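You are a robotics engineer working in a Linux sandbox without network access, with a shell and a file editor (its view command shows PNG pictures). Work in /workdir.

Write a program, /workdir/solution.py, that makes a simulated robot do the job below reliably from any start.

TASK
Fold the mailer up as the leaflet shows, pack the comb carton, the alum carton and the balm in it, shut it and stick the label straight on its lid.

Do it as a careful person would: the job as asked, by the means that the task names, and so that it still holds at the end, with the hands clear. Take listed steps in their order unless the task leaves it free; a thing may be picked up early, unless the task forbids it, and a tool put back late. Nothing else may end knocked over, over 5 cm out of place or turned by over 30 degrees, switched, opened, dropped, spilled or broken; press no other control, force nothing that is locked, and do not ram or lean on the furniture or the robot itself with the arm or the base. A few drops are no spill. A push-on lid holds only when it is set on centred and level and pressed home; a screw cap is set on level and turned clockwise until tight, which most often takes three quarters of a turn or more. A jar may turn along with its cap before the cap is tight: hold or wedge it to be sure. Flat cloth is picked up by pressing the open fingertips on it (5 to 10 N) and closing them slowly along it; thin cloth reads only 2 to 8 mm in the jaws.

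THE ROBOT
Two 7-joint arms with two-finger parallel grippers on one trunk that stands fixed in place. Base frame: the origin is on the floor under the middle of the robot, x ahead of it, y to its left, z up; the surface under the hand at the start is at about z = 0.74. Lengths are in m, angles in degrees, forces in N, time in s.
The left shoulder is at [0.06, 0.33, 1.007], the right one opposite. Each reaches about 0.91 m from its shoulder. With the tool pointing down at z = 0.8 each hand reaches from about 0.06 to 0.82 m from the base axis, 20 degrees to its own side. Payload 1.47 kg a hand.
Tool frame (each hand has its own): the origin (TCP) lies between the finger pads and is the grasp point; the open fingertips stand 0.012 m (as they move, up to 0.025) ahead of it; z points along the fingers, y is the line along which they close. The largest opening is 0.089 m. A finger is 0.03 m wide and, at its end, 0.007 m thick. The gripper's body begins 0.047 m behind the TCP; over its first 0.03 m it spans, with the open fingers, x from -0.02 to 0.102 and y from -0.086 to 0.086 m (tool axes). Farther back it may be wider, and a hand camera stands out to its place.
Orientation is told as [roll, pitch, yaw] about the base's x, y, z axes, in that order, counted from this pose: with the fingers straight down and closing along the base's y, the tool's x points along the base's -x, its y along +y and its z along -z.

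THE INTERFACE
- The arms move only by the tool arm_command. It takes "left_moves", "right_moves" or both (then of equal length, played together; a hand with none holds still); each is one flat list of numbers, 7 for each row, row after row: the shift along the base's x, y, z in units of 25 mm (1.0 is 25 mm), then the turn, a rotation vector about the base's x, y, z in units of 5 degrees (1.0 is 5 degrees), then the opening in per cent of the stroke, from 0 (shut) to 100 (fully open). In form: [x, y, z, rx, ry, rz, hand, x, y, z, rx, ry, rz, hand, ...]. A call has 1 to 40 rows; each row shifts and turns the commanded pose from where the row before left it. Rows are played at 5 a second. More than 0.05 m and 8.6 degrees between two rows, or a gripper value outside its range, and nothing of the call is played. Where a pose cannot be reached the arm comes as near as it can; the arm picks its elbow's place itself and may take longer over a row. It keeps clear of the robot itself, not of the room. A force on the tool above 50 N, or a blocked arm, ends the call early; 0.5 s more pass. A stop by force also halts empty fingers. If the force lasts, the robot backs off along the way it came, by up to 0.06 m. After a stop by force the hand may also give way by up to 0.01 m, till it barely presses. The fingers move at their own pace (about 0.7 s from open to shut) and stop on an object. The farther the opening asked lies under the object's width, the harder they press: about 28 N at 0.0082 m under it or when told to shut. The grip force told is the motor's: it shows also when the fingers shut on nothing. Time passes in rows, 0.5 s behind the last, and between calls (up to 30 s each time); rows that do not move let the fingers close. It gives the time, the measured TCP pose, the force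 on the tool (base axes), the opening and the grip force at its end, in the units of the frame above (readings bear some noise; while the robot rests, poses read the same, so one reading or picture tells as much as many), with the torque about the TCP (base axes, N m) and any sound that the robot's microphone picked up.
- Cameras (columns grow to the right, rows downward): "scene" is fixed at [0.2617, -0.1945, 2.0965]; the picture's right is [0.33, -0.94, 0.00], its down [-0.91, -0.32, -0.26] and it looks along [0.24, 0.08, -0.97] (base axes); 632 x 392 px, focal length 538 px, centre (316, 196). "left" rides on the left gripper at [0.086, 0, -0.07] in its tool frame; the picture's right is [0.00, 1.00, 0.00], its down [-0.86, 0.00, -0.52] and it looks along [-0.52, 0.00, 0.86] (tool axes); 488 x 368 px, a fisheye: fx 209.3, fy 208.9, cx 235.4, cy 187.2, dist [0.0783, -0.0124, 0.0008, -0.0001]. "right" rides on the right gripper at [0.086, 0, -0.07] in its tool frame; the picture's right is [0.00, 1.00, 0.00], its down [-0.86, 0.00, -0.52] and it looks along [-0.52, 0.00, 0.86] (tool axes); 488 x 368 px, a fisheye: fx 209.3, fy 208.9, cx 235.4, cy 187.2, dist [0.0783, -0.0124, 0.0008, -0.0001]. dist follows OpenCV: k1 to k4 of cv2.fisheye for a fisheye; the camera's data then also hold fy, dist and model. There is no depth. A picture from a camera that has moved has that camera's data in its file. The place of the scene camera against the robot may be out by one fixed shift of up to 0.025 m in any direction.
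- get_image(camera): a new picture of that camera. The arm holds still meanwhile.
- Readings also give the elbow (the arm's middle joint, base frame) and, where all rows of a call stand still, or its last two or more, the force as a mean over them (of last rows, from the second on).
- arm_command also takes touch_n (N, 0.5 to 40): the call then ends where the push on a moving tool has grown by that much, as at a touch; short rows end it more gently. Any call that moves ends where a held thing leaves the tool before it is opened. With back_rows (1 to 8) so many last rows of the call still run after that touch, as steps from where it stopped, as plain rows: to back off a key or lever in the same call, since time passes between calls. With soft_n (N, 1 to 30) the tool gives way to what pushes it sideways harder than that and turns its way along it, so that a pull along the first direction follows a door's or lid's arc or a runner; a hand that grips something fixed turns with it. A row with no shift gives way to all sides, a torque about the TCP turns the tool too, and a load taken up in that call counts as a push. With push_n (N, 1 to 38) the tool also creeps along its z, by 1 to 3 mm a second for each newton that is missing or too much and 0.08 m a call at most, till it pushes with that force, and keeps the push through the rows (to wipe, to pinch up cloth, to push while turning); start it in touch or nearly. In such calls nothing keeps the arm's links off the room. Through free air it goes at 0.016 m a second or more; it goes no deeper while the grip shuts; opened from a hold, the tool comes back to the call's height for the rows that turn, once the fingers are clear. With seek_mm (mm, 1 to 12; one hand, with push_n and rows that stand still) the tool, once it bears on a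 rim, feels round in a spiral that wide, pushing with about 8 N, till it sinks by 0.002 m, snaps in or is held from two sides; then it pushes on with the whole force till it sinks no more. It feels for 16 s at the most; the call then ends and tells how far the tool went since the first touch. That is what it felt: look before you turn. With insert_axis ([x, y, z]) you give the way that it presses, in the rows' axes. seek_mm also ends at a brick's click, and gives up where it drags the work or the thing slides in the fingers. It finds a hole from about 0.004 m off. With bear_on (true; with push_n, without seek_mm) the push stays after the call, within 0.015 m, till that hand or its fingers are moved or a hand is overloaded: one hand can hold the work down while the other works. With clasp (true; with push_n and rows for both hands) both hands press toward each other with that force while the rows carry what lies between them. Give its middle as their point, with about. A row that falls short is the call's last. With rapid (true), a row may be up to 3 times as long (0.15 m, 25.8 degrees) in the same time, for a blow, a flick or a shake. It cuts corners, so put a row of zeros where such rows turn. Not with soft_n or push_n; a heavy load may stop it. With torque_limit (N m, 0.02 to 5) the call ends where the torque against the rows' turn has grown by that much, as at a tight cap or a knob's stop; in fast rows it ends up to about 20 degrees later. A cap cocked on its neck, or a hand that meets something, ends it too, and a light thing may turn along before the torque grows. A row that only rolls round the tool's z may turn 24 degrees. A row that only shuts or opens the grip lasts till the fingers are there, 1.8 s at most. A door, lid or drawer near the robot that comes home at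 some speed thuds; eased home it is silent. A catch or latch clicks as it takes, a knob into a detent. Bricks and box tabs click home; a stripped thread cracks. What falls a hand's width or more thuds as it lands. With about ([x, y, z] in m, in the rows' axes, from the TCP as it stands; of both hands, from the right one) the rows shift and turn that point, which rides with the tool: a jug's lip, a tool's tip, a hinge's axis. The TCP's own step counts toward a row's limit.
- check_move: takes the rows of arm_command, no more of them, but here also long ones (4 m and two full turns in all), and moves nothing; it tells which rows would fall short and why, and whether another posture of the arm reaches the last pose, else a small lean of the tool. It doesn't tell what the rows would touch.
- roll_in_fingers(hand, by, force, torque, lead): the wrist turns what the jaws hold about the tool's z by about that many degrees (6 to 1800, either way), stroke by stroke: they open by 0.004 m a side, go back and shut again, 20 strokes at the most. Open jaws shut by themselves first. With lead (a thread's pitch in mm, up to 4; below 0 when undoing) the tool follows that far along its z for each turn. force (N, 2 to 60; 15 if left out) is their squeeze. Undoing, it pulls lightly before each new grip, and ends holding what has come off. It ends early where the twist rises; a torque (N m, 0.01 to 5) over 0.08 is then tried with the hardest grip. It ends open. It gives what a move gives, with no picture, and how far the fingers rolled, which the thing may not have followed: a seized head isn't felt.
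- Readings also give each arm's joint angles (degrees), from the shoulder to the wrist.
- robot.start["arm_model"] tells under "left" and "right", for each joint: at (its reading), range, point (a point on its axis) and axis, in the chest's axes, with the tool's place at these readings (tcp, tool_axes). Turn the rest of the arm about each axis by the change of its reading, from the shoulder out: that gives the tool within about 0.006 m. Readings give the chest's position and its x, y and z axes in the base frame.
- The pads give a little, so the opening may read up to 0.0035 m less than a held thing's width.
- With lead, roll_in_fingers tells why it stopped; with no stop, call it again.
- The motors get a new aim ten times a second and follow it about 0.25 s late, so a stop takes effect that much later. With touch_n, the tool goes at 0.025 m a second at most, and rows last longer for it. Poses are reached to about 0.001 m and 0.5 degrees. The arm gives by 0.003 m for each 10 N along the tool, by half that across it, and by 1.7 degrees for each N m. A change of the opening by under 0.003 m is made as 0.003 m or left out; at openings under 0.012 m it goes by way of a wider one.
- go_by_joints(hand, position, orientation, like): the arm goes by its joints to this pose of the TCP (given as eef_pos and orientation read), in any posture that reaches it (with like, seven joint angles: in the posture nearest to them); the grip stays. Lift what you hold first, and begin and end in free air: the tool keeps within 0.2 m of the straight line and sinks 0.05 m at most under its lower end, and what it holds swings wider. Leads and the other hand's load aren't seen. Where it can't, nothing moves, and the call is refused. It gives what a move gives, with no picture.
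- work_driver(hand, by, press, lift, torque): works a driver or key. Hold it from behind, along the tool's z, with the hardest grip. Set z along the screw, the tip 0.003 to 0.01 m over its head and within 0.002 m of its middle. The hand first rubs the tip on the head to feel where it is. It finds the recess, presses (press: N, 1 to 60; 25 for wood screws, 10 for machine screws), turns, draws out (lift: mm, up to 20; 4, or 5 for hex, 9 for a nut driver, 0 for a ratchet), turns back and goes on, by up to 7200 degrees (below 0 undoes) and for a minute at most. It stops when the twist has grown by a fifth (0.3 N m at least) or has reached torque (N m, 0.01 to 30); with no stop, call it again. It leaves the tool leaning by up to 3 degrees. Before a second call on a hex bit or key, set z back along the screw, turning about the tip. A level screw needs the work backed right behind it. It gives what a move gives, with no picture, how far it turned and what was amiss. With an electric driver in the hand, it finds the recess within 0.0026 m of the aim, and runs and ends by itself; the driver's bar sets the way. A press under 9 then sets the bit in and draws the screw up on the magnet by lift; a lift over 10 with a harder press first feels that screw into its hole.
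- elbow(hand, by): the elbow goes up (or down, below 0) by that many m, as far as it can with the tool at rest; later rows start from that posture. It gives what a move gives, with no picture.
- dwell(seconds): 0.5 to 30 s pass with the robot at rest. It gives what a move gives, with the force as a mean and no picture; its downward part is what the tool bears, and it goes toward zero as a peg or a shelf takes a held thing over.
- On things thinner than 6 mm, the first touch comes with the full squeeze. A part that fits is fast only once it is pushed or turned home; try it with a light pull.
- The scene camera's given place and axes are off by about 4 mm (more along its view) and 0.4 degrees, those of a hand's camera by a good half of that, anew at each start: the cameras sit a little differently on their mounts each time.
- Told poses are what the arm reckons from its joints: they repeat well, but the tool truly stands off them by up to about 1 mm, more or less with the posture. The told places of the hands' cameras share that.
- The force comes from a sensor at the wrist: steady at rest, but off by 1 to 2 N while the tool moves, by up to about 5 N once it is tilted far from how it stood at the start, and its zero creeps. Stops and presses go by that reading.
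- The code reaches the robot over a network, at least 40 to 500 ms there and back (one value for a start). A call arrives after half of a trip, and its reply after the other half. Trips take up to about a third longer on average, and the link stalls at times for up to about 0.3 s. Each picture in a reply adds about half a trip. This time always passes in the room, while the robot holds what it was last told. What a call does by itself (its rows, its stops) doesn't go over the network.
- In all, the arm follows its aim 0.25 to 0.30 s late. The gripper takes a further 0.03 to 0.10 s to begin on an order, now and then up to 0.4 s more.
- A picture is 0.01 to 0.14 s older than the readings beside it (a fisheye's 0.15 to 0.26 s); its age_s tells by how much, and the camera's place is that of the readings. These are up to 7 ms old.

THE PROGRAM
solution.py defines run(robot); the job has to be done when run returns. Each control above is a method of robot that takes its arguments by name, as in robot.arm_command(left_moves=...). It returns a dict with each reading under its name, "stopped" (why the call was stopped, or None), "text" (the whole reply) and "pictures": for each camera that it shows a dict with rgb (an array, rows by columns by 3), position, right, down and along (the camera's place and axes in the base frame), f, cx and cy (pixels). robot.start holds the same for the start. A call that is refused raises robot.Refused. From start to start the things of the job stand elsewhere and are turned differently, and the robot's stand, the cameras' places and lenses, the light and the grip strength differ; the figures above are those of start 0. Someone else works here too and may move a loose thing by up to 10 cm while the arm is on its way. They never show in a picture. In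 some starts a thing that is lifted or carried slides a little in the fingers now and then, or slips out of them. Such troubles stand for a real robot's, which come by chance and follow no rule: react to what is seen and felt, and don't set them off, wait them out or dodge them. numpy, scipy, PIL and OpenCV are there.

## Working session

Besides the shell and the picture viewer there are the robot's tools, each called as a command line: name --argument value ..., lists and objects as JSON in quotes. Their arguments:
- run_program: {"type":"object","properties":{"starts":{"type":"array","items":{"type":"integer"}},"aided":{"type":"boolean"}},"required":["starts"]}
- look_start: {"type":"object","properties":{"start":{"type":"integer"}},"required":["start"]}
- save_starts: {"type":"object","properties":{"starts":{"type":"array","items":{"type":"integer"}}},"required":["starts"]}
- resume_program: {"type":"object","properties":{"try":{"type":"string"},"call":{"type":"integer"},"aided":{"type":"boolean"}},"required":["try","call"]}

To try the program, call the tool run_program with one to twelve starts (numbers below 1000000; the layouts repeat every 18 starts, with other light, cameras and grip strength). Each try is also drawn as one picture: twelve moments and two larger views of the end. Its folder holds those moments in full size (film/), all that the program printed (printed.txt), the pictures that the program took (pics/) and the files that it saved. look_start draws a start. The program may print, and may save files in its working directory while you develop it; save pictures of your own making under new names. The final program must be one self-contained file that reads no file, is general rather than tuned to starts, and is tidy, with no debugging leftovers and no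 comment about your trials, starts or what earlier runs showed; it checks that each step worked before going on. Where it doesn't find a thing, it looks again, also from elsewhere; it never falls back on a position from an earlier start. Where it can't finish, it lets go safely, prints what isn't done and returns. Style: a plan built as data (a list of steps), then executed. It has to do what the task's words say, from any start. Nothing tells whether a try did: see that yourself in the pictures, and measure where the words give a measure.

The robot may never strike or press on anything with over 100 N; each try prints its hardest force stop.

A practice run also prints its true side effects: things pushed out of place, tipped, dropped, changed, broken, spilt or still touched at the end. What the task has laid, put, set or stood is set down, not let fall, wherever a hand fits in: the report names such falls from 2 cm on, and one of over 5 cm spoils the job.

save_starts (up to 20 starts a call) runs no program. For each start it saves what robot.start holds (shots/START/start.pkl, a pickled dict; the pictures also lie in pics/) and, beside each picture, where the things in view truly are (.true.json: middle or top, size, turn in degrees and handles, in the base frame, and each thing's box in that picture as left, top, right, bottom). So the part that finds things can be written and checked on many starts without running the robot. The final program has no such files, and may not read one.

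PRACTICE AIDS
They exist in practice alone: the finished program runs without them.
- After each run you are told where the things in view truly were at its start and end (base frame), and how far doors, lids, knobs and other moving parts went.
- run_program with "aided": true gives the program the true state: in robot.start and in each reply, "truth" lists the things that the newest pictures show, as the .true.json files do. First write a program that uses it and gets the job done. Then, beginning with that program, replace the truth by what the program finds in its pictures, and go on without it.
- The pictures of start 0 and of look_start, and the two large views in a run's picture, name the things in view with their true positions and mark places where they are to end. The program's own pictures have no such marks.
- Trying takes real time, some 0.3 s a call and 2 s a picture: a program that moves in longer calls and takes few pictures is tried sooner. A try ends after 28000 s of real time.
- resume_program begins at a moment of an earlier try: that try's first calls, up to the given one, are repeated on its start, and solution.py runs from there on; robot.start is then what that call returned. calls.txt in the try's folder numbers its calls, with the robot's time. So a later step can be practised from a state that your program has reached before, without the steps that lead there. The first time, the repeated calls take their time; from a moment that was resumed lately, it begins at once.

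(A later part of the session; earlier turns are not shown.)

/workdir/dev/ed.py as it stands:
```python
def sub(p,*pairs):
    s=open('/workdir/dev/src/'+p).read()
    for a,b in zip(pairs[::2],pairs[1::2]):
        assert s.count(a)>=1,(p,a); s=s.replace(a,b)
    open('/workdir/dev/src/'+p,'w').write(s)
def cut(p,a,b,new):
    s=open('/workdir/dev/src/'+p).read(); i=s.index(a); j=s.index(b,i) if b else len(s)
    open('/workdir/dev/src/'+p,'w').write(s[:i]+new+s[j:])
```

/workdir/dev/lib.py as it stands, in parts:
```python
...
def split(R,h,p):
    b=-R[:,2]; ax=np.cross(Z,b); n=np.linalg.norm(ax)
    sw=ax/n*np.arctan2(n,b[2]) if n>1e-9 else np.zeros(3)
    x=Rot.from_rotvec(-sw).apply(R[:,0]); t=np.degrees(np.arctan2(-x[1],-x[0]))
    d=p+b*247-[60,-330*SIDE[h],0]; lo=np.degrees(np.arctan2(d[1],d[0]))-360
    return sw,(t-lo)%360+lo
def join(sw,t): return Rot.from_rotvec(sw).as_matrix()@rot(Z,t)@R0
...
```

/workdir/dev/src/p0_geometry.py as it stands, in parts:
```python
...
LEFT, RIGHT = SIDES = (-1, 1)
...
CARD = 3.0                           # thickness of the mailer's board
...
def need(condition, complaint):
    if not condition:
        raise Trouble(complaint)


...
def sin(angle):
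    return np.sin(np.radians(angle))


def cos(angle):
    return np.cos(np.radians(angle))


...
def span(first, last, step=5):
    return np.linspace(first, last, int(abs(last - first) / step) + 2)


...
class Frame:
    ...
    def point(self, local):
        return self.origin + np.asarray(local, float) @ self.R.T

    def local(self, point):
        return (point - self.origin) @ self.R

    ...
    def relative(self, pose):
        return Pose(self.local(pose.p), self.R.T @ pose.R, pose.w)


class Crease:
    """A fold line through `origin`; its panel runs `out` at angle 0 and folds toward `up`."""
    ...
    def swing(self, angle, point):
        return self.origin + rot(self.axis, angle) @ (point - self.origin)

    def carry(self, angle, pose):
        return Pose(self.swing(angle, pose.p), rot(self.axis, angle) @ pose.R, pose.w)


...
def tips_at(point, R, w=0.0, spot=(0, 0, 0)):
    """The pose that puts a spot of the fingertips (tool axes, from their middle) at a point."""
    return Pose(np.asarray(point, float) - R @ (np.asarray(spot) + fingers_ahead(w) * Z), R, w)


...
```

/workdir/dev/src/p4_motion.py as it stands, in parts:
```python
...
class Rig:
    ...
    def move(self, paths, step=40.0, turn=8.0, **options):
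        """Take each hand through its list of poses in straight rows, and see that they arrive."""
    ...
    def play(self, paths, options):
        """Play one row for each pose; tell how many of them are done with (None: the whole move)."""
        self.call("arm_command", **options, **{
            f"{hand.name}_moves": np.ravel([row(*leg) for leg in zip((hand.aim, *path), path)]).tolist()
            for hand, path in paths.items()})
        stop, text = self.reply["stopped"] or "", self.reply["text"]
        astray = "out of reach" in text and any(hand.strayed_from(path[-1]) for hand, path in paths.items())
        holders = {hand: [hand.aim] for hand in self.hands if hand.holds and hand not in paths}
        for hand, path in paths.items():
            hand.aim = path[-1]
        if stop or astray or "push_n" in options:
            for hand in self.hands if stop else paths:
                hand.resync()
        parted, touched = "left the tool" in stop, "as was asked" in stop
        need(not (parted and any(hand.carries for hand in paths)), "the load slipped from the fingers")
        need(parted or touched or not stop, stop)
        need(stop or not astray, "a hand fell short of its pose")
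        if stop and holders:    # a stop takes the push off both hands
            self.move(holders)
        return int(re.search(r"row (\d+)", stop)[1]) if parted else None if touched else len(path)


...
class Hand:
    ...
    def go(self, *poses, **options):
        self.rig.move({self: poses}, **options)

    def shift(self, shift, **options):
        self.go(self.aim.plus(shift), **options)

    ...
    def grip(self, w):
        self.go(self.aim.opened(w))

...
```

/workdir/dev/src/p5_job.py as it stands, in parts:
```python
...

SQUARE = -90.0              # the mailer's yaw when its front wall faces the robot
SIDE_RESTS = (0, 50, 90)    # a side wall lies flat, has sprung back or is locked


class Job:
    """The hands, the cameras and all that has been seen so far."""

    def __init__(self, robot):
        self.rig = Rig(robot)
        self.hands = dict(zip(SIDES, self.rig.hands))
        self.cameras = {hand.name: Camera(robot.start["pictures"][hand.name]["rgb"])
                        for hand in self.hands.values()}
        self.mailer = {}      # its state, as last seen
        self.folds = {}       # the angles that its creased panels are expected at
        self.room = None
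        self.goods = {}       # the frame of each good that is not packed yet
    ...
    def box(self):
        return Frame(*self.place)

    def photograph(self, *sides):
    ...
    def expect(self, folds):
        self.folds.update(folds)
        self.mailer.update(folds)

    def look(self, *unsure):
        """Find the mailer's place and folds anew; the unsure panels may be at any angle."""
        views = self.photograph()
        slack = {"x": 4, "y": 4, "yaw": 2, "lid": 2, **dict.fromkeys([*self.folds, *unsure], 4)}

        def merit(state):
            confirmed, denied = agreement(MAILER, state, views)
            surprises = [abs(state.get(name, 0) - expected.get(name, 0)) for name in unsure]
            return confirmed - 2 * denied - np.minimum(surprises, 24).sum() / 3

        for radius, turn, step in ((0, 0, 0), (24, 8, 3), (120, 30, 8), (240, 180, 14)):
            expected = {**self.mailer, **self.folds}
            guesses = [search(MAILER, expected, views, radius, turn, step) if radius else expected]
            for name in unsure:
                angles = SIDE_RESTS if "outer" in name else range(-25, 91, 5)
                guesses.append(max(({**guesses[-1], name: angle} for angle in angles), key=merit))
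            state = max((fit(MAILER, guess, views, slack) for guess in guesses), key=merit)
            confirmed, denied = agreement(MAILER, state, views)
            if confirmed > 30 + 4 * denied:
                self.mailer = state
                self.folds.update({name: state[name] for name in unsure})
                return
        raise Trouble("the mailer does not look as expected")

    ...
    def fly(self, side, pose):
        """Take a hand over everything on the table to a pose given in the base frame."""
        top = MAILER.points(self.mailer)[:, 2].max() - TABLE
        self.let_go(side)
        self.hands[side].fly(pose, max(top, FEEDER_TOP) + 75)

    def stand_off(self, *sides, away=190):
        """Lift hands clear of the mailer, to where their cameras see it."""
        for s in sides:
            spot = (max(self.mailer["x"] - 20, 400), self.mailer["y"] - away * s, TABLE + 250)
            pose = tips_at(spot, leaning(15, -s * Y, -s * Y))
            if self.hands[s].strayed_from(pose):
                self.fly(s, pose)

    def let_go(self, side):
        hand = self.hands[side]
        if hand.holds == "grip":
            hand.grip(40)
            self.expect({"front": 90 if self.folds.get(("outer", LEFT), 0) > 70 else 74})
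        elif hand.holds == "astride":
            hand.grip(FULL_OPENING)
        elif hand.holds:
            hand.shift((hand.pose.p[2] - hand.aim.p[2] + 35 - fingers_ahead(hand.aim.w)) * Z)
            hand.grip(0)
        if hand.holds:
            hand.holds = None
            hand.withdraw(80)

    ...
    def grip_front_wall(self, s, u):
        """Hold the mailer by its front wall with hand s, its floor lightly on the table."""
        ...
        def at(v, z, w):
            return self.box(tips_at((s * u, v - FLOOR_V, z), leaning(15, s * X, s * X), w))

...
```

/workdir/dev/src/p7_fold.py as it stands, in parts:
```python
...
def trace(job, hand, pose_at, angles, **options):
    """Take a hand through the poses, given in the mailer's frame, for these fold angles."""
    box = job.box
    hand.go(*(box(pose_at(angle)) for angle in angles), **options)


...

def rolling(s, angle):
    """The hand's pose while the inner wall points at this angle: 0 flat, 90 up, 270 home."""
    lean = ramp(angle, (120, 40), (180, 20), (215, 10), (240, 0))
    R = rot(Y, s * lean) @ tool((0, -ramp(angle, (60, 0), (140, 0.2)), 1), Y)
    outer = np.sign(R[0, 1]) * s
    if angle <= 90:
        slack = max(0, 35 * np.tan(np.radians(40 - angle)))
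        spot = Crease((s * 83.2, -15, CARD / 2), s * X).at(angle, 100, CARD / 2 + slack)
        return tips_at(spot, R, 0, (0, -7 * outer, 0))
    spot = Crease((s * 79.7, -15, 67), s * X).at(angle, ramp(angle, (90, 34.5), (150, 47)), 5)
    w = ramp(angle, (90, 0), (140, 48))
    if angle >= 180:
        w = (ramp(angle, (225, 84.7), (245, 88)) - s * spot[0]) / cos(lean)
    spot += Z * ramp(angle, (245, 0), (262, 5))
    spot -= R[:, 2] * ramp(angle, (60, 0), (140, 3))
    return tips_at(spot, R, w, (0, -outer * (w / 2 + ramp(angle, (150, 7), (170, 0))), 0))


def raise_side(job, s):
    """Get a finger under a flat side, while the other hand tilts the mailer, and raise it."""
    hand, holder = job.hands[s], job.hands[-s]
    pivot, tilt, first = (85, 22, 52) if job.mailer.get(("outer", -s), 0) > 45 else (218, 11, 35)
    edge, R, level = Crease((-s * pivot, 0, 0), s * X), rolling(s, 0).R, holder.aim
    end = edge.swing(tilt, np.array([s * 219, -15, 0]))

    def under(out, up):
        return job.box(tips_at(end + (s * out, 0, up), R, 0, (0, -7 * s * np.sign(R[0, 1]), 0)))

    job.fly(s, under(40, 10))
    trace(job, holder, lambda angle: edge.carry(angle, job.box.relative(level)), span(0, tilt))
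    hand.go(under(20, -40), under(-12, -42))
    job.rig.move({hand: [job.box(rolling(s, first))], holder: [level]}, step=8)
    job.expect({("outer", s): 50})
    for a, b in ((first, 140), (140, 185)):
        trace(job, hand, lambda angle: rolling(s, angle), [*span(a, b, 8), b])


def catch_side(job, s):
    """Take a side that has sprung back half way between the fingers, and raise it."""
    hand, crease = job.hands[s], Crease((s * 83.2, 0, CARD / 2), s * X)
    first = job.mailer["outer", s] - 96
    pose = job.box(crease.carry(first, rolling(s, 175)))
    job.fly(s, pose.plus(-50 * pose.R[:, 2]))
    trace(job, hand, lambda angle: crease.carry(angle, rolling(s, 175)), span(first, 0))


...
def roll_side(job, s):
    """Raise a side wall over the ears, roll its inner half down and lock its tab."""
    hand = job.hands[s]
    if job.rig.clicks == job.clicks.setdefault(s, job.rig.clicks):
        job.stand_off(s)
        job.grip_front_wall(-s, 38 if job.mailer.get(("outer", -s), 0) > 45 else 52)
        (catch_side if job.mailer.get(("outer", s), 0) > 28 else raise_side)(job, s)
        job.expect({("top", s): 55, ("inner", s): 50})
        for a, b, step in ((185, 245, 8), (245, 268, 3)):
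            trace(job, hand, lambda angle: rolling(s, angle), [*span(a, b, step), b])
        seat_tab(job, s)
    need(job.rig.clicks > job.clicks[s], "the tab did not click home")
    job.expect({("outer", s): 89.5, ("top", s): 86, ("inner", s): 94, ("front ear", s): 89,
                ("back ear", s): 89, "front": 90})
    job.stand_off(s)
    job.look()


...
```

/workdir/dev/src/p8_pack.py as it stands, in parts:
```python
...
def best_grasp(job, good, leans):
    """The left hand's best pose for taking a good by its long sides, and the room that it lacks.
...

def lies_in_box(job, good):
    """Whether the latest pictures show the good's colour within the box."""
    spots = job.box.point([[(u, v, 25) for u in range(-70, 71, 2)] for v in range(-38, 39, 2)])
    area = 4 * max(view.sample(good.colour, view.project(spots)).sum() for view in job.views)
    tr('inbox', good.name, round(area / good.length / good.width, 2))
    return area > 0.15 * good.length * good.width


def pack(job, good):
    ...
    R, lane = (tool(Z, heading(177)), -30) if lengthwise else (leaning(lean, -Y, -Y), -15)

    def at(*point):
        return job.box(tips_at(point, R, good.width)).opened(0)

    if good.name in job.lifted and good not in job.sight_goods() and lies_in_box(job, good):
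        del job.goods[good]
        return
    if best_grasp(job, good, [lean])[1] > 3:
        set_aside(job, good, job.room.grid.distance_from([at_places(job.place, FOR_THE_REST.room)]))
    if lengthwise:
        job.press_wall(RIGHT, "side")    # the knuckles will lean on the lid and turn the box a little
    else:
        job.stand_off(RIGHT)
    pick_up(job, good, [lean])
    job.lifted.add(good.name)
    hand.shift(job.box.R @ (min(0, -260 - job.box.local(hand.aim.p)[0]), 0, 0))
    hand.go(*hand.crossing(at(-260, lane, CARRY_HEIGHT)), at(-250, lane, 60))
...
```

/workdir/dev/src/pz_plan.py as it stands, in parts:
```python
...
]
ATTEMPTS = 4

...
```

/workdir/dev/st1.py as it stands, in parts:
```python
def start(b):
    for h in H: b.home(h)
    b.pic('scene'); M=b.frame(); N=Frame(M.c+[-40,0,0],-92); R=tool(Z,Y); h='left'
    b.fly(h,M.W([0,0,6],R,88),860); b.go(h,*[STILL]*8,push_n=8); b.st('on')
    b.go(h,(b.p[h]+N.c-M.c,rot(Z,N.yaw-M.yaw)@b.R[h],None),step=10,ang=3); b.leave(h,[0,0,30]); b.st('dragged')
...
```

View /tmp/a.png

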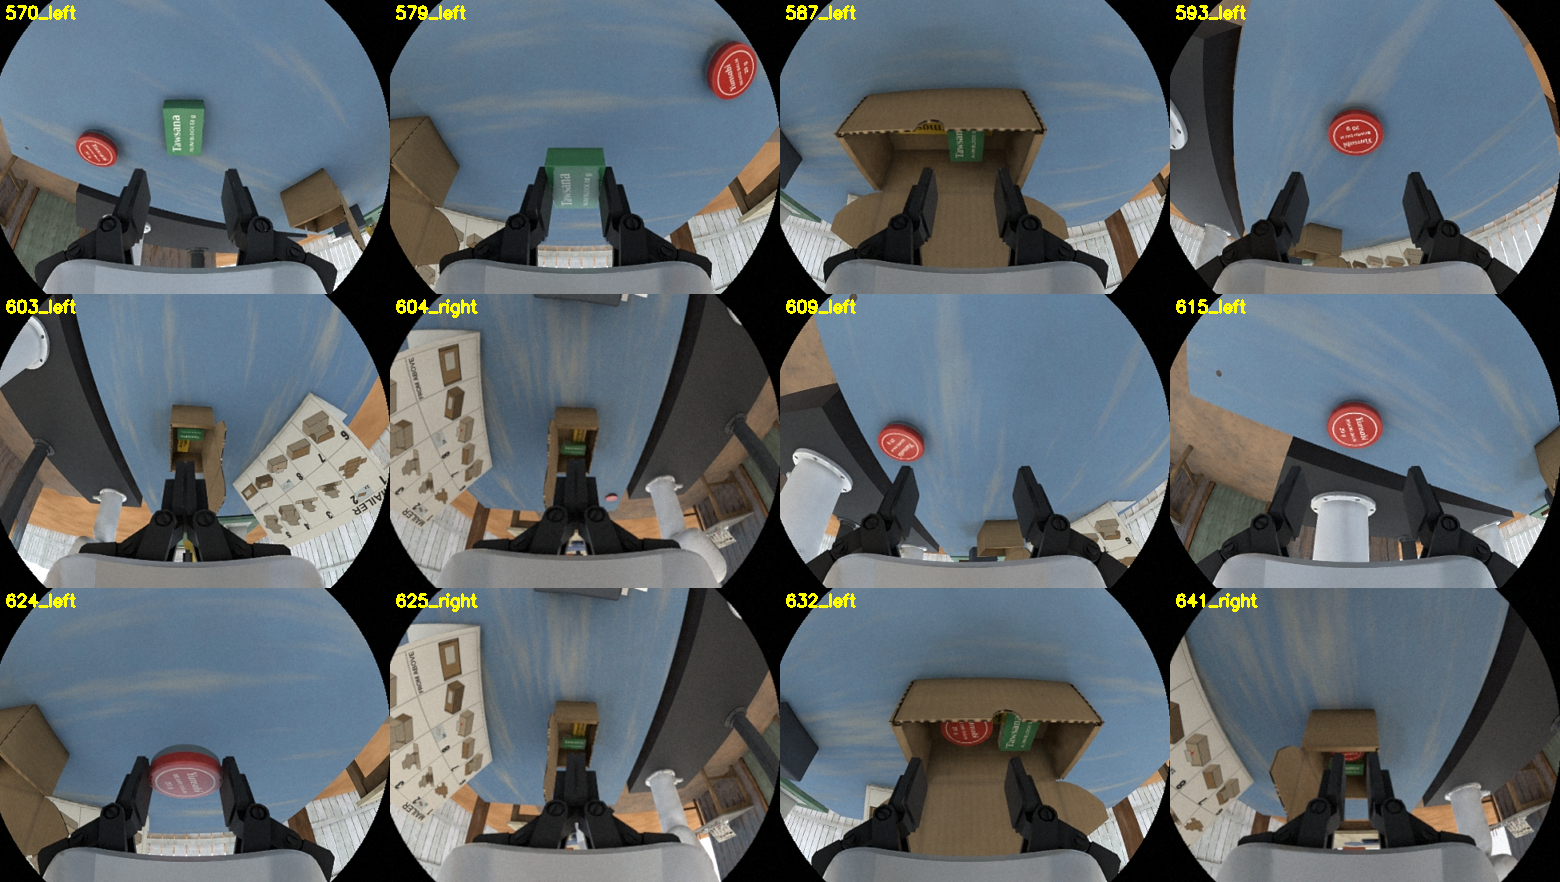

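```bash
cd /workdir/dev; cat ed.py dv.py | head -80
```

```text
def sub(p,*pairs):
    s=open('/workdir/dev/src/'+p).read()
    for a,b in zip(pairs[::2],pairs[1::2]):
        assert s.count(a)>=1,(p,a); s=s.replace(a,b)
    open('/workdir/dev/src/'+p,'w').write(s)
def cut(p,a,b,new):
    s=open('/workdir/dev/src/'+p).read(); i=s.index(a); j=s.index(b,i) if b else len(s)
    open('/workdir/dev/src/'+p,'w').write(s[:i]+new+s[j:])
"""offline: load the program's parts"""
import glob,json,pickle,time,sys
for _f in sorted(glob.glob('/workdir/dev/src/p*.py')): exec(compile(open(_f).read(),_f,'exec'))
def loadpic(path):
    c=json.load(open(path.replace('.png','.json'))); c['rgb']=cv2.imread(path)[:,:,::-1].copy(); return c
def truths(s):
    T={}
    for c in ('scene','left','right'):
        for t in json.load(open(f'/workdir/shots/{s}/pics/000_{c}.true.json'))['things']: T[t['name']]=t
    return T
def draw(view,state,shape=None,sc=2,image='card',reach=3):
    shape=shape or MAILER; im=cv2.resize(view.rgb.clip(0,255).astype(np.uint8),None,fx=sc,fy=sc,interpolation=cv2.INTER_CUBIC)
    rim,P,_,_=shape.contour(state,view); e=find_edges(shape,state,view,reach,image); ok=set(e.rim)
    for i,p in zip(rim,view.project(P)): cv2.circle(im,tuple(((p+.5)*sc-.5).round().astype(int).tolist()),1,(0,255,0) if i in ok else (255,0,0),-1)
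    return im
def save(rgb,p='/tmp/a.png'): cv2.imwrite(p,np.ascontiguousarray(rgb[:,:,::-1]))
def tile(I,cols):
    I=list(I); I+=[I[0]*0]*(-len(I)%cols); return np.vstack([np.hstack(I[i:i+cols]) for i in range(0,len(I),cols)])
def looks(run):
    d=glob.glob(f'/workdir/runs/{run}*')[0]; L=pickle.load(open(d+'/dev.pkl','rb'))['looks']; J={}
    for f in sorted(glob.glob(d+'/pics/*t.json')): J.setdefault(tuple(np.round(1000*np.array(json.load(open(f))['position']),1)),[]).append(f)
    for l in L:
        V=[]
        for e,n in zip(l['eyes'],('left','right')):
            c=Camera.__new__(Camera); c.__dict__.update(l['cameras'][n]); F=J[tuple(np.round(e,1))]; f=F[min(l.setdefault('k',0),len(F)-1)] if len(F)==1 else min(F,key=lambda f:abs(_callof(d,f)-l['n']))
            V.append(View(loadpic(f.replace('.json','.png')),c))
        yield l,V
def _callof(d,f,_c={}):
    if d not in _c:
        N=[int(x.split()[0]) for x in open(d+'/calls.txt') if 'get_image' in x]; P=sorted(x for x in glob.glob(d+'/pics/*.json') if not x.split('/')[-1].startswith('000') and 'true' not in x); _c[d]=dict(zip(P[::-1],N[::-1]))
    return _c[d].get(f,0)
_N={'front':'mailer front wall','back':'mailer back wall','lid':'mailer lid','flap':'mailer tuck flap'}
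for _s,_w in ((-1,'left'),(1,'right')):
    for _k,_n in (('front ear','front ear'),('back ear','back ear'),('wing','lid wing'),('outer','outer wall'),('top','wall top'),('inner','inner wall')): _N[_k,_s]=f'mailer {_w} {_n}'
def true_of(l,k): t=l['T'].get(_N[k]); return t and round(t['now'])
```

```bash
cd /workdir/runs; grep -l -i "slipped" 0[4-6]*/log.txt 0[4-6]*/*/log.txt 2>/dev/null; grep -n -i "slipped\|left the tool" 067*/log.txt | cut -c1-170 | head -40; ls 067_start48
```

```text
062_start22/log.txt
062_start27/log.txt
063_start22/log.txt
063_start25/log.txt
063_start31/log.txt
067_start39/log.txt
067_start50/log.txt
067_start36/log.txt:10:   stop 97 stopped in row 3 (right hand): the held thing left the tool; the commanded pose is now the
067_start36/log.txt:33:   stop 203 stopped in row 1 (left hand): the held thing left the tool; the commanded pose is now the 
067_start36/log.txt:44:   stop 296 stopped in row 1 (left hand): the held thing left the tool; the commanded pose is now the 
067_start36/log.txt:53:   stop 351 stopped in row 1 (left hand): the held thing left the tool; the commanded pose is now the 
067_start36/log.txt:63:   stop 413 stopped in row 1 (right hand): the held thing left the tool; the commanded pose is now the
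067_start36/log.txt:96:   stop 684 stopped in row 1 (right hand): the held thing left the tool; the commanded pose is now the
067_start36/log.txt:102:   stop 714 stopped in row 1 (left hand): the held thing left the tool; the commanded pose is now the 
067_start38/log.txt:22:   stop 144 stopped in row 1 (left hand): the held thing left the tool; the commanded pose is now the 
067_start38/log.txt:26:   stop 179 stopped in row 3 (right hand): the held thing left the tool; the commanded pose is now the
067_start38/log.txt:37:   stop 259 stopped in row 1 (left hand): the held thing left the tool; the commanded pose is now the 
067_start38/log.txt:44:   stop 314 stopped in row 1 (left hand): the held thing left the tool; the commanded pose is now the 
067_start38/log.txt:51:   stop 378 stopped in row 1 (right hand): the held thing left the tool; the commanded pose is now the
067_start38/log.txt:80:   stop 642 stopped in row 1 (right hand): the held thing left the tool; the commanded pose is now the
067_start38/log.txt:83:   stop 672 stopped in row 1 (left hand): the held thing left the tool; the commanded pose is now the 
067_start39/log.txt:4:   stop 48 stopped in row 5 (left hand): the held thing left the tool; the commanded pose is now the 
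067_start39/log.txt:5:  NEED 48 the load slipped from the fingers < shift:738 go:735 move:667 play:683
067_start39/log.txt:9:PRINT Trying to lay the mailer square to the robot: the load slipped from the fingers.
067_start39/log.txt:31:   stop 176 stopped in row 1 (left hand): the held thing left the tool; the commanded pose is now the 
067_start39/log.txt:43:   stop 272 stopped in row 1 (left hand): the held thing left the tool; the commanded pose is now the 
067_start39/log.txt:50:   stop 325 stopped in row 1 (left hand): the held thing left the tool; the commanded pose is now the 
067_start39/log.txt:60:   stop 387 stopped in row 1 (right hand): the held thing left the tool; the commanded pose is now the
067_start39/log.txt:98:   stop 660 stopped in row 1 (right hand): the held thing left the tool; the commanded pose is now the
067_start39/log.txt:101:   stop 691 stopped in row 1 (left hand): the held thing left the tool; the commanded pose is now the 
067_start41/log.txt:7:   stop 94 stopped in row 3 (left hand): the held thing left the tool; the commanded pose is now the 
067_start41/log.txt:11:   stop 118 stopped in row 3 (left hand): the held thing left the tool; the commanded pose is now the 
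067_start41/log.txt:32:   stop 204 stopped in row 1 (left hand): the held thing left the tool; the commanded pose is now the 
067_start41/log.txt:47:   stop 297 stopped in row 1 (left hand): the held thing left the tool; the commanded pose is now the 
067_start41/log.txt:53:   stop 351 stopped in row 1 (left hand): the held thing left the tool; the commanded pose is now the 
067_start41/log.txt:60:   stop 413 stopped in row 1 (right hand): the held thing left the tool; the commanded pose is now the
067_start41/log.txt:95:   stop 708 stopped in row 1 (right hand): the held thing left the tool; the commanded pose is now the
067_start41/log.txt:98:   stop 738 stopped in row 1 (left hand): the held thing left the tool; the commanded pose is now the 
067_start42/log.txt:24:   stop 130 stopped in row 1 (left hand): the held thing left the tool; the commanded pose is now the 
067_start42/log.txt:26:   stop 144 stopped in row 3 (right hand): the held thing left the tool; the commanded pose is now the
067_start42/log.txt:33:   stop 164 stopped in row 3 (right hand): the held thing left the tool; the commanded pose is now the
067_start42/log.txt:38:   stop 186 stopped in row 3 (right hand): the held thing left the tool; the commanded pose is now the
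067_start42/log.txt:45:   stop 227 stopped in row 3 (right hand): the held thing left the tool; the commanded pose is now the
067_start42/log.txt:46:   stop 230 stopped in row 4 (right hand): the held thing left the tool; the commanded pose is now the
067_start42/log.txt:69:   stop 375 stopped in row 1 (left hand): the held thing left the tool; the commanded pose is now the 
067_start42/log.txt:73:   stop 394 stopped in row 1 (left hand): the held thing left the tool; the commanded pose is now the 
067_start42/log.txt:84:   stop 432 stopped in row 1 (left hand): the held thing left the tool; the commanded pose is now the 
calls.txt
dev.pkl
film
film.png
log.txt
pics
printed.txt
solution.py
```

```bash
cd /workdir/runs; grep -h "^PRINT" 06[2-7]*/log.txt | sed 's/(the readings.*//' | sort | uniq -c | sort -rn | cut -c1-200; grep -A6 "slipped from" 067_start50/log.txt | cut -c1-220 | head -30; grep -n "roll_side\|pinched\|NEED" 067_start48/log.txt | cut -c1-200
```

```text
      9 PRINT Trying to lay the label on the lid: a hand fell short of its pose.
      8 PRINT Trying to fold the front wall up: a hand fell short of its pose.
      7 PRINT Trying to start the front wall's crease: the finger did not get under the front wall.
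      5 PRINT Trying to pack the comb carton: the mailer does not look as expected.
      5 PRINT Trying to make room for the front wall: the mailer does not look as expected.
      4 PRINT Trying to lay the mailer square to the robot: the load slipped from the fingers.
      3 PRINT Trying to start the back wall's crease: the back wall stayed flat.
      3 PRINT Trying to stand the back wall upright: the back wall sprang back.
      3 PRINT Trying to shut the lid: the lid sprang open.
      3 PRINT Trying to shut the lid: a hand fell short of its pose.
      3 PRINT Trying to press the label down: the label lies askew.
      2 PRINT Trying to start the front wall's crease: the front wall stayed flat.
      2 PRINT Trying to roll and lock the left side: the side wall did not lock.
      2 PRINT Trying to press the label down: the label is not on the lid.
      2 PRINT Trying to pack the alum carton: the load slipped from the fingers.
      2 PRINT Trying to crease the tuck flap: the fingers missed the flap.
      1 PRINT Trying to turn the left front ear in: the ear sprang back.
      1 PRINT Trying to start the front wall's crease: the mailer does not look as expected.
      1 PRINT Trying to roll and lock the left side: the side wall did not roll together.
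      1 PRINT Trying to roll and lock the left side: the fingers found nothing to press on.
      1 PRINT Trying to press the label down: a hand fell short of its pose.
      1 PRINT Trying to pack the balm: the load slipped from the fingers.
      1 PRINT Trying to pack the alum carton: the fingers missed the alum carton.
      1 PRINT Trying to make room for the front wall: the mailer does not follow the fingers.
      1 PRINT Trying to lay the mailer square to the robot: the fingers did not get down beside the balm.
      1 PRINT Trying to fold the front wall up: the mailer does not look as expected.
      1 PRINT Trying to fold the front wall up: the front wall sprang back.
      1 PRINT Trying to fold the back wall up: stopped in row 4 (right hand): the force on the tool passed its limit at 50 N 
      1 PRINT Trying to crease the tuck flap: the flap sprang back.
  NEED 67 the load slipped from the fingers < shift:738 go:735 move:667 play:683
     l [387,282,805] [0,-10,-53] F [0,0,-1] w 0.0 q [12,-11,-5,162,17,23,118]
     r [420,-299,1024] [0,0,120] F [0,0,0] w 0.0 q [5,-23,0,130,0,73,65]
     []
PRINT Trying to lay the mailer square to the robot: the load slipped from the fingers.
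   stop 88 stopped in row 1 (left hand): the force on the tool changed by as much as was asked; the c
  aside alum carton [388,278]
  96 look 329/1 [417,5,-117] err [-1.9,-1.0,0.1]
  106 look 268/2 [424,-1,-91] err [-0.8,-1.6,0.2]
  106 steered [-185.9,-0.7,0.1] L[-1,3,6] [424,-1,-91] err [-0.8,-1.6,0.2]
  steer -1 -1 to [425,0,-90] via [421,3,-103] got [424,-1,-91]
69:  438 pinched 2.8 L[1,0,-5] R[0,-1,6] [472,79,-91] err [-0.1,-1.2,0.2] lfe=90/80 low=1/50 lwt=-0/55 liw=0/50 rfe=77/82
71:  NEED 439 the side wall did not roll together < run:1935 carry_out:1814 roll_side:1382 seat_tab:1366
79:  476 pinched 9.6 L[3,-1,-2] R[-3,0,3] [476,79,-90] err [0.7,-0.3,-0.2] lfe=89/80 lbe=89/80 low=90/50 lwt=70/55 liw=110/50
82:  492 <12 roll_side @424 [476,78,-90] err [1.2,1.3,0.8] lwt=85/86 liw=95/94
83:  522 pinched 9.299999999999999 L[0,0,5] R[1,1,-2] [479,77,-90] err [1.6,1.1,0.6] rfe=89/82 rbe=89/80 row=90/50 rwt=71/55 riw=109/50
87:  541 <13 roll_side @492 [478,77,-90] err [1.3,0.5,0.6]
```

```bash
cd /workdir/runs; sed -n 60,90p 067_start48/log.txt | cut -c1-260; cat 068_start61/printed.txt; sed -n 420,440p 067_start48/calls.txt | awk '{printf "%s %s %s | ", $1,$2,substr($4,1,5)}'; echo; sed -n 455,478p 067_start48/calls.txt | awk '{printf "%s %s %s | ", $1,$2,substr($4,1,5)}'
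```

```text
  388 look 173/2 [470,82,-91] err [1.1,1.9,0.0]
  394 look 131/1 [470,82,-91] err [1.0,1.6,0.0] lbe=75/80
  394 <10 fold_back_ear @361 [470,82,-91] err [1.0,1.6,0.0]
   stop 395 stopped in row 1 (right hand): the held thing left the tool; the commanded pose is now the
  412 look 112/0 [472,80,-91] err [1.1,1.6,0.4] fw=89/89
  418 look 129/0 [472,80,-91] err [0.9,2.0,0.1]
  424 look 110/0 [472,79,-91] err [0.9,1.8,0.2] lfe=82/80
  424 <11 fold_front_ear @394 [472,79,-91] err [0.9,1.8,0.2] bw=59/59
   stop 430 stopped in row 4 (right hand): the held thing left the tool; the commanded pose is now the
  438 pinched 2.8 L[1,0,-5] R[0,-1,6] [472,79,-91] err [-0.1,-1.2,0.2] lfe=90/80 low=1/50 lwt=-0/55 liw=0/50 rfe=77/82
  438 pushed  L[1,0,-5] R[0,-1,6] [472,79,-91] err [-0.1,-1.2,0.2] low=1/50 lwt=-0/55 liw=0/50
  NEED 439 the side wall did not roll together < run:1935 carry_out:1814 roll_side:1382 seat_tab:1366
     l [451,160,854] [0,11,179] F [0,0,0] w 30.1 q [13,-4,12,145,-9,29,32]
     r [427,24,795] [-1,-15,89] F [0,1,6] w 2.8 q [38,18,4,129,23,24,112]
     []
PRINT Trying to roll and lock the left side: the side wall did not roll together.
  451 look 244/2 [473,79,-90] err [-0.1,0.9,0.8] lfe=82/80 lwt=-0/55 liw=0/50
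  456 look 192/7 [474,80,-90] err [0.6,1.8,0.7] fw=72/73
  465 look 155/2 [476,79,-90] err [0.7,1.7,0.8] fw=90/90
  476 pinched 9.6 L[3,-1,-2] R[-3,0,3] [476,79,-90] err [0.7,-0.3,-0.2] lfe=89/80 lbe=89/80 low=90/50 lwt=70/55 liw=110/50
   heard click at 480
  480 pushed  L[-1,-8,18] R[-3,1,2] [476,79,-90] err [-0.3,0.7,0.8] low=90/50 lwt=80/55 liw=100/50
  492 <12 roll_side @424 [476,78,-90] err [1.2,1.3,0.8] lwt=85/86 liw=95/94
  522 pinched 9.299999999999999 L[0,0,5] R[1,1,-2] [479,77,-90] err [1.6,1.1,0.6] rfe=89/82 rbe=89/80 row=90/50 rwt=71/55 riw=109/50
   heard click at 528
  528 pushed  L[0,2,3] R[9,-8,27] [479,77,-90] err [0.6,0.1,-0.4] row=90/50 rwt=80/55 riw=101/50
  541 look 130/0 [478,77,-90] err [1.3,0.5,0.6] rwt=88/86 riw=92/94
  541 <13 roll_side @492 [478,77,-90] err [1.3,0.5,0.6]
  556 <14 stand_back_wall @541 [477,77,-91] err [1.4,0.3,0.5]
  562 look 123/0 [477,78,-90] err [1.3,1.0,0.5] bw=89/89
  586 look 38/0 [479,79,-91] err [1.7,1.7,0.4]
Trying to roll and lock the left side: the side wall did not roll together.
The mailer is folded, packed, shut and labelled.
420 559.4 arm_c | 421 560.4 arm_c | 422 561.4 dwell | 423 561.5 get_i | 424 561.6 get_i | 425 564.5 arm_c | 426 569.4 go_by | 427 570.1 arm_c | 428 573.5 go_by | 429 575.0 arm_c | 430 576.3 arm_c | 431 577.5 arm_c | 432 579.1 arm_c | 433 582.9 arm_c | 434 585.0 arm_c | 435 587.6 arm_c | 436 590.2 arm_c | 437 591.4 arm_c | 438 592.7 arm_c | 439 594.1 arm_c | 440 595.1 arm_c | 
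455 613.6 get_i | 456 613.7 get_i | 457 616.8 arm_c | 458 618.1 arm_c | 459 623.6 arm_c | 460 624.4 arm_c | 461 625.2 arm_c | 462 625.9 arm_c | 463 627.0 dwell | 464 627.0 get_i | 465 627.1 get_i | 466 631.0 go_by | 467 632.3 arm_c | 468 633.7 arm_c | 469 634.9 arm_c | 470 636.4 arm_c | 471 640.2 arm_c | 472 642.4 arm_c | 473 645.0 arm_c | 474 647.6 arm_c | 475 648.5 arm_c | 476 649.9 arm_c | 477 650.9 arm_c | 478 651.8 arm_c | 
```

```bash
cd /workdir/runs; cat > /tmp/c.py <<'E'
import sys,glob
for r in sorted(glob.glob('068_start*')):
    L=[l.split() for l in open(r+'/calls.txt')]
    t=[float(l[1]) for l in L]; k=[l[3][0] for l in L]
    # runs of >=14 arm calls after a go_by_joints
    s=''.join('j' if l[3]=='go_by_joints' else 'a' if l[3]=='arm_command' else 'x' for l in L)
    import re
    for m in re.finditer('ja{11,}',s):
        if 330<m.start()<640:
            i=m.start(); d=[round(t[j]-t[j-1],1) for j in range(i+1,min(m.end(),i+13))]
            if max(d[3:7])>3.2 and d[6]>1.9: print(r[-2:],i+1,d)
E
python /tmp/c.py; grep -n "left the tool" 06[3-7]*/log.txt | grep -v "row 1 " | cut -c1-75 | awk '{print $1,$4,$8,$9}' | tr '\n' ';'
```

```text
54 428 [1.5, 1.5, 1.3, 1.7, 3.9, 2.4, 2.7, 2.7, 1.2, 1.5, 1.1, 1.1]
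54 477 [1.5, 1.9, 1.3, 1.7, 3.5, 2.4, 2.7, 2.7, 1.1, 1.4, 1.1, 1.2]
55 389 [1.5, 1.5, 1.4, 1.7, 3.9, 2.3, 2.7, 3.3, 1.3, 1.5, 1.1, 1.1]
55 433 [1.4, 1.9, 1.3, 1.8, 3.6, 2.3, 2.7, 2.7, 1.1, 1.5, 1.1, 1.1]
56 374 [1.5, 1.5, 1.4, 1.7, 3.9, 2.3, 2.8, 3.3, 1.5, 2.0, 2.0, 1.1]
56 419 [1.3, 2.0, 1.3, 1.7, 3.5, 2.3, 2.8, 3.3, 0.9, 1.5, 1.1, 1.1]
57 422 [1.4, 1.5, 1.3, 1.6, 3.9, 2.3, 2.6, 2.7, 1.6, 1.5, 1.0, 1.1]
57 467 [1.5, 1.8, 2.1, 1.6, 3.5, 2.3, 2.7, 3.2, 1.0, 1.5, 1.1, 1.0]
58 446 [1.4, 1.4, 1.2, 1.6, 3.8, 2.7, 2.9, 0.8, 3.2, 1.5, 1.4, 1.0]
58 494 [1.2, 1.9, 1.4, 1.7, 3.5, 2.2, 2.6, 3.2, 1.5, 1.4, 1.0, 1.0]
59 409 [1.5, 2.2, 1.3, 1.8, 3.9, 2.3, 2.7, 3.2, 1.6, 1.5, 1.1, 1.1]
59 454 [1.5, 2.0, 1.2, 1.7, 3.5, 2.3, 2.7, 2.7, 1.4, 1.5, 1.0, 1.1]
60 416 [1.5, 1.5, 1.4, 1.7, 4.0, 2.3, 2.8, 2.7, 1.5, 1.6, 1.1, 1.1]
60 463 [1.3, 1.9, 1.4, 1.7, 3.6, 2.3, 2.7, 3.3, 1.3, 1.5, 1.2, 1.1]
61 404 [1.4, 1.3, 1.7, 1.6, 3.8, 2.2, 2.6, 2.6, 1.2, 1.4, 1.3, 1.0]
61 442 [1.4, 1.4, 1.2, 1.6, 3.7, 2.2, 2.6, 2.6, 1.2, 1.4, 1.0, 0.9]
61 488 [1.4, 1.8, 1.2, 1.5, 3.4, 2.2, 2.6, 3.1, 5.6, 1.4, 0.9, 1.0]
62 380 [1.8, 1.9, 1.6, 2.0, 4.2, 2.6, 3.0, 2.9, 2.0, 1.8, 1.3, 1.4]
62 426 [1.8, 2.1, 1.6, 2.0, 3.8, 2.5, 3.0, 3.1, 1.5, 1.8, 1.3, 1.5]
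64 364 [1.4, 1.4, 1.2, 1.6, 3.8, 2.7, 2.7, 2.6, 1.5, 1.4, 1.0, 1.0]
64 407 [1.4, 1.7, 1.3, 1.6, 3.4, 2.4, 2.6, 3.2, 5.6, 1.4, 1.0, 1.0]
65 399 [1.5, 1.5, 1.3, 1.8, 3.9, 2.3, 2.7, 3.2, 1.7, 1.4, 1.2, 1.0]
65 448 [1.4, 1.9, 1.3, 1.7, 3.5, 2.3, 2.7, 3.3, 0.9, 1.5, 1.0, 1.1]
67 410 [1.4, 1.4, 1.8, 1.6, 3.8, 2.3, 2.6, 2.6, 1.0, 1.4, 1.4, 1.0]
67 448 [1.4, 1.4, 1.2, 1.6, 3.8, 3.1, 2.6, 3.0, 0.8, 1.6, 1.4, 1.0]
67 503 [1.2, 1.8, 1.3, 1.7, 3.4, 2.3, 2.6, 3.2, 1.0, 1.4, 1.4, 1.0]
67 540 [1.3, 1.8, 1.2, 1.6, 3.4, 2.2, 2.7, 3.2, 1.2, 1.4, 1.4, 1.0]
67 577 [1.2, 1.9, 1.2, 1.6, 3.4, 2.2, 2.6, 2.6, 1.0, 1.4, 1.5, 1.0]
67 614 [1.2, 1.8, 1.2, 1.6, 3.4, 2.3, 2.6, 3.1, 1.1, 1.4, 1.4, 1.1]
063_start18/log.txt:10: stopped (right hand):;063_start18/log.txt:68: stopped (right hand):;063_start19/log.txt:8: stopped (left hand):;063_start19/log.txt:30: stopped (left hand):;063_start19/log.txt:42: stopped (left hand):;063_start21/log.txt:10: stopped (left hand):;063_start21/log.txt:44: stopped (right hand):;063_start21/log.txt:86: stopped (right hand):;063_start22/log.txt:20: stopped (right hand):;063_start23/log.txt:13: stopped (left hand):;063_start23/log.txt:75: stopped (right hand):;063_start25/log.txt:73: stopped (left hand):;063_start26/log.txt:27: stopped (right hand):;063_start26/log.txt:90: stopped (right hand):;063_start28/log.txt:31: stopped (right hand):;063_start31/log.txt:27: stopped (left hand):;063_start34/log.txt:27: stopped (left hand):;063_start34/log.txt:50: stopped (right hand):;063_start34/log.txt:114: stopped held thing;063_start34/log.txt:115: stopped held thing;067_start36/log.txt:10: stopped (right hand):;067_start38/log.txt:26: stopped (right hand):;067_start39/log.txt:4: stopped (left hand):;067_start41/log.txt:7: stopped (left hand):;067_start41/log.txt:11: stopped (left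 hand):;067_start42/log.txt:26: stopped (right hand):;067_start42/log.txt:33: stopped (right hand):;067_start42/log.txt:38: stopped (right hand):;067_start42/log.txt:45: stopped (right hand):;067_start42/log.txt:46: stopped (right hand):;067_start42/log.txt:98: stopped (left hand):;067_start44/log.txt:27: stopped (right hand):;067_start44/log.txt:52: stopped (right hand):;067_start48/log.txt:6: stopped (left hand):;067_start48/log.txt:26: stopped (left hand):;067_start48/log.txt:68: stopped (right hand):;067_start50/log.txt:6: stopped (left hand):;067_start51/log.txt:7: stopped (right hand):;067_start51/log.txt:63: stopped (left hand):;067_start53/log.txt:24: stopped (right hand):;
```

```bash
cd /workdir/runs; for x in 063_start18:68 063_start21:86 063_start23:75 063_start25:73 063_start26:90 063_start34:50 067_start42:98 067_start44:52 067_start51:63 067_start48:6 067_start48:26 067_start41:7 067_start44:27; do f=${x%:*}/log.txt; n=${x#*:}; echo "-- $x: $(sed -n ${n}p $f | cut -c1-50) || $(sed -n "$((n+1))p" $f | cut -c1-130) || $(tail -n +$n $f | grep -m1 -o '<[0-9]* [a-z_]* @[0-9]*')"; done
```

```text
-- 063_start18:68:    stop 423 stopped in row 4 (right hand): the hel ||   431 pinched 2.8 L[3,0,-4] R[-1,-1,8] [469,5,-90] err [-2.4,-1.6,-0.1] lfe=90/82 low=1/50 lwt=-0/55 liw=0/50 || <12 roll_side @417
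-- 063_start21:86:    stop 702 stopped in row 30 (right hand): the he ||   704 wing 6.8 L[-4,-1,24] [423,82,-97] err [-0.4,0.6,-0.4] rlw=172/0 || <20 crease_wing @673
-- 063_start23:75:    stop 474 stopped in row 3 (right hand): the hel ||   482 pinched 3.2 L[3,0,-6] R[-2,1,4] [500,106,-92] err [0.8,2.1,-0.2] lfe=90/82 low=1/50 lwt=1/55 liw=1/50 || <12 roll_side @467
-- 063_start25:73:    stop 554 stopped in row 3 (left hand): the held ||   NEED 554 the load slipped from the fingers < pack:1531 go:730 move:662 play:678 || <17 pack @542
-- 063_start26:90:    stop 557 stopped in row 10 (right hand): the he ||   561 pinched 9.2 L[0,-1,4] R[0,1,-5] [398,26,-90] err [-0.4,1.6,0.2] low=88/91 lwt=64/86 liw=88/94 rfe=89/70 rbe=89/82 row=90/50  || <13 roll_side @532
-- 063_start34:50:    stop 289 stopped in row 3 (right hand): the hel ||   295 look 211/0 [466,121,-90] err [-0.1,3.7,0.5] || <7 bring_to @275
-- 067_start42:98:    stop 532 stopped in row 10 (left hand): the hel ||   536 pinched 9.2 R[-1,-1,3] [409,-2,-90] err [-1.4,-0.5,-0.2] lfe=89/82 lbe=89/82 low=90/50 lwt=71/55 liw=109/50 || <12 roll_side @521
-- 067_start44:52:    stop 332 stopped in row 3 (right hand): the hel ||   338 look 203/0 [404,55,-92] err [-0.3,-2.1,-0.7] || <7 bring_to @317
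-- 067_start51:63:    stop 448 stopped in row 10 (left hand): the hel ||   452 pinched 9.700000000000001 R[-1,-1,4] [468,-1,-91] err [-1.0,-1.6,-0.4] lfe=89/82 lbe=89/82 low=90/50 lwt=70/55 liw=110/50 || <12 roll_side @437
-- 067_start48:6:    stop 62 stopped in row 3 (left hand): the held  ||   67 steered [-186.7,-1.9,0.2] L[-1,-2,4] [370,53,-91] err [1.4,-0.5,-0.5] || <1 bring_to @38
-- 067_start48:26:    stop 153 stopped in row 3 (left hand): the held ||    stop 158 stopped in row 3 (left hand): the force on the tool changed by as much as was asked; the c || <4 bring_to @140
-- 067_start41:7:    stop 94 stopped in row 3 (left hand): the held  ||    stop 97 stopped in row 20 (left hand): the force on the tool changed by as much as was asked; the  || <1 bring_to @38
-- 067_start44:27:    stop 173 stopped in row 3 (right hand): the hel ||    stop 175 stopped in row 6 (right hand): the force on the tool changed by as much as was asked; the  || <4 bring_to @142
```

```bash
cd /workdir/dev; cp -r src old/src_ctx11; cat > s/e.py <<'E'
from ed import *
sub('p4_motion.py',
'need(not (parted and any(hand.carries for hand in paths)), "the load slipped from the fingers")',
'need(not (parted and any(hand.carries for hand in self.hands)), "the load slipped from the fingers")')
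sub('p5_job.py',
'''SQUARE = -90.0              # the mailer's yaw when its front wall faces the robot
SIDE_RESTS = (0, 50, 90)    # a side wall lies flat, has sprung back or is locked
''','''SQUARE = -90.0    # the mailer's yaw when its front wall faces the robot
SIDE_PANELS = ("outer", "top", "inner")


def side_folds(s, *angles):
    return {(panel, s): angle for panel, angle in zip(SIDE_PANELS, angles)}


def rests(name):
    """The folds at which a panel may have come to rest."""
    if "outer" in name:    # a side lies flat or kinked, has sprung back or is locked
        shapes = [(outer, top, 0) for outer in (0, 25, 50) for top in (0, 15, 30, 45)]
        return [side_folds(name[1], *shape) for shape in (*shapes, (50, 55, 50), (90, 86, 94))]
    return [{name: angle} for angle in range(-25, 91, 5)]
''',
'''        views = self.photograph()
        slack =''','''        views, choices = self.photograph(), [rests(name) for name in unsure]
        unsure = [name for choice in choices for name in choice[0]]
        slack =''',
'''            for name in unsure:
                angles = SIDE_RESTS if "outer" in name else range(-25, 91, 5)
                guesses.append(max(({**guesses[-1], name: angle} for angle in angles), key=merit))
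''','''            for choice in choices:
                guesses.append(max(({**guesses[-1], **rest} for rest in choice), key=merit))
''',
'''        if hand.holds == "grip":
            hand.grip(40)
''','''        if hand.holds == "grip":
            hand.carries = None
            hand.grip(40)
''')
sub('p7_fold.py',
'def rolling(s, angle):','def rolling(s, angle, reach=100):',
'.at(angle, 100, CARD / 2 + slack)','.at(angle, reach, CARD / 2 + slack)')
cut('p7_fold.py','def raise_side','def catch_side','''def raise_side(job, s):
    """Get a finger under the end of a side, while the other hand tilts the mailer, and raise it."""
    hand, holder = job.hands[s], job.hands[-s]
    pivot, tilt, first = (85, 22, 52) if job.mailer.get(("outer", -s), 0) > 45 else (218, 11, 35)
    edge, R, level = Crease((-s * pivot, 0, 0), s * X), rolling(s, 0).R, holder.aim
    slopes = np.cumsum([job.mailer.get((panel, s), 0) for panel in SIDE_PANELS])
    length, rise = np.array([cos(slopes), sin(slopes)]) @ (65, 7, 63.8)
    end, reach = edge.swing(tilt, np.array([s * (83.2 + length), -15, rise])), np.hypot(length, rise) - 35.8

    def under(out, up):
        return job.box(tips_at(end + (s * out, 0, up), R, 0, (0, -7 * s * np.sign(R[0, 1]), 0)))

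    job.fly(s, under(40, 10))
    holder.carries = level
    trace(job, holder, lambda angle: edge.carry(angle, job.box.relative(level)), span(0, tilt))
    hand.go(under(20, -40), under(-12, -42))
    tr('tilted')
    holder.carries = None
    job.rig.move({hand: [job.box(rolling(s, first, reach))], holder: [level]}, step=8)
    tr('raised')
    for a, b in ((first, 140), (140, 185)):
        trace(job, hand, lambda angle: rolling(s, angle, reach), [*span(a, b, 8), b])
        tr('rolled', b)


''')
sub('p7_fold.py',
'''(catch_side if job.mailer.get(("outer", s), 0) > 28 else raise_side)(job, s)
        job.expect({("top", s): 55, ("inner", s): 50})
''','''(catch_side if job.mailer.get(("inner", s), 0) > 25 else raise_side)(job, s)
''',
'''    job.expect({("outer", s): 89.5, ("top", s): 86, ("inner", s): 94, ("front ear", s): 89,
                ("back ear", s): 89, "front": 90})
''','''    job.expect({**side_folds(s, 89.5, 86, 94), ("front ear", s): 89, ("back ear", s): 89, "front": 90})
''')
sub('p8_pack.py',
'''def lies_in_box''','''def slide_box(job, distance):
    """Take the box by its front wall and slide it to the right."""
    job.stand_off(LEFT)
    job.grip_front_wall(RIGHT, 38)
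    job.hands[RIGHT].shift(job.box.R @ X * distance, step=10)
    job.mailer.update(zip("xy", job.box.point(distance * X)))
    job.stand_off(RIGHT)
    job.look()


def lies_in_box''',
'''    if best_grasp(job, good, [lean])[1] > 3:
        set_aside''','''    if -175 < job.box.local(job.goods[good].origin)[0] < -60 and best_grasp(job, good, [lean])[1] > 3:
        slide_box(job, 75)
    if best_grasp(job, good, [lean])[1] > 3:
        set_aside''')
sub('pz_plan.py','ATTEMPTS = 4','ATTEMPTS = 5')
E
PYTHONPATH=. python s/e.py; ls ../runs/068_start67/pics | grep png | tail -24 | tr '\n' ' '; cat py
```

```text
550_left.png 551_right.png 575_left.png 576_right.png 580_left.png 581_right.png 588_left.png 589_right.png 613_left.png 614_right.png 618_left.png 619_right.png 627_left.png 628_right.png 651_left.png 652_right.png 657_left.png 658_right.png 665_left.png 666_right.png 690_left.png 691_right.png 693_left.png 694_right.png #!/bin/bash
PYTHONPATH=/workdir/dev:$PYTHONPATH exec python "$@"
```

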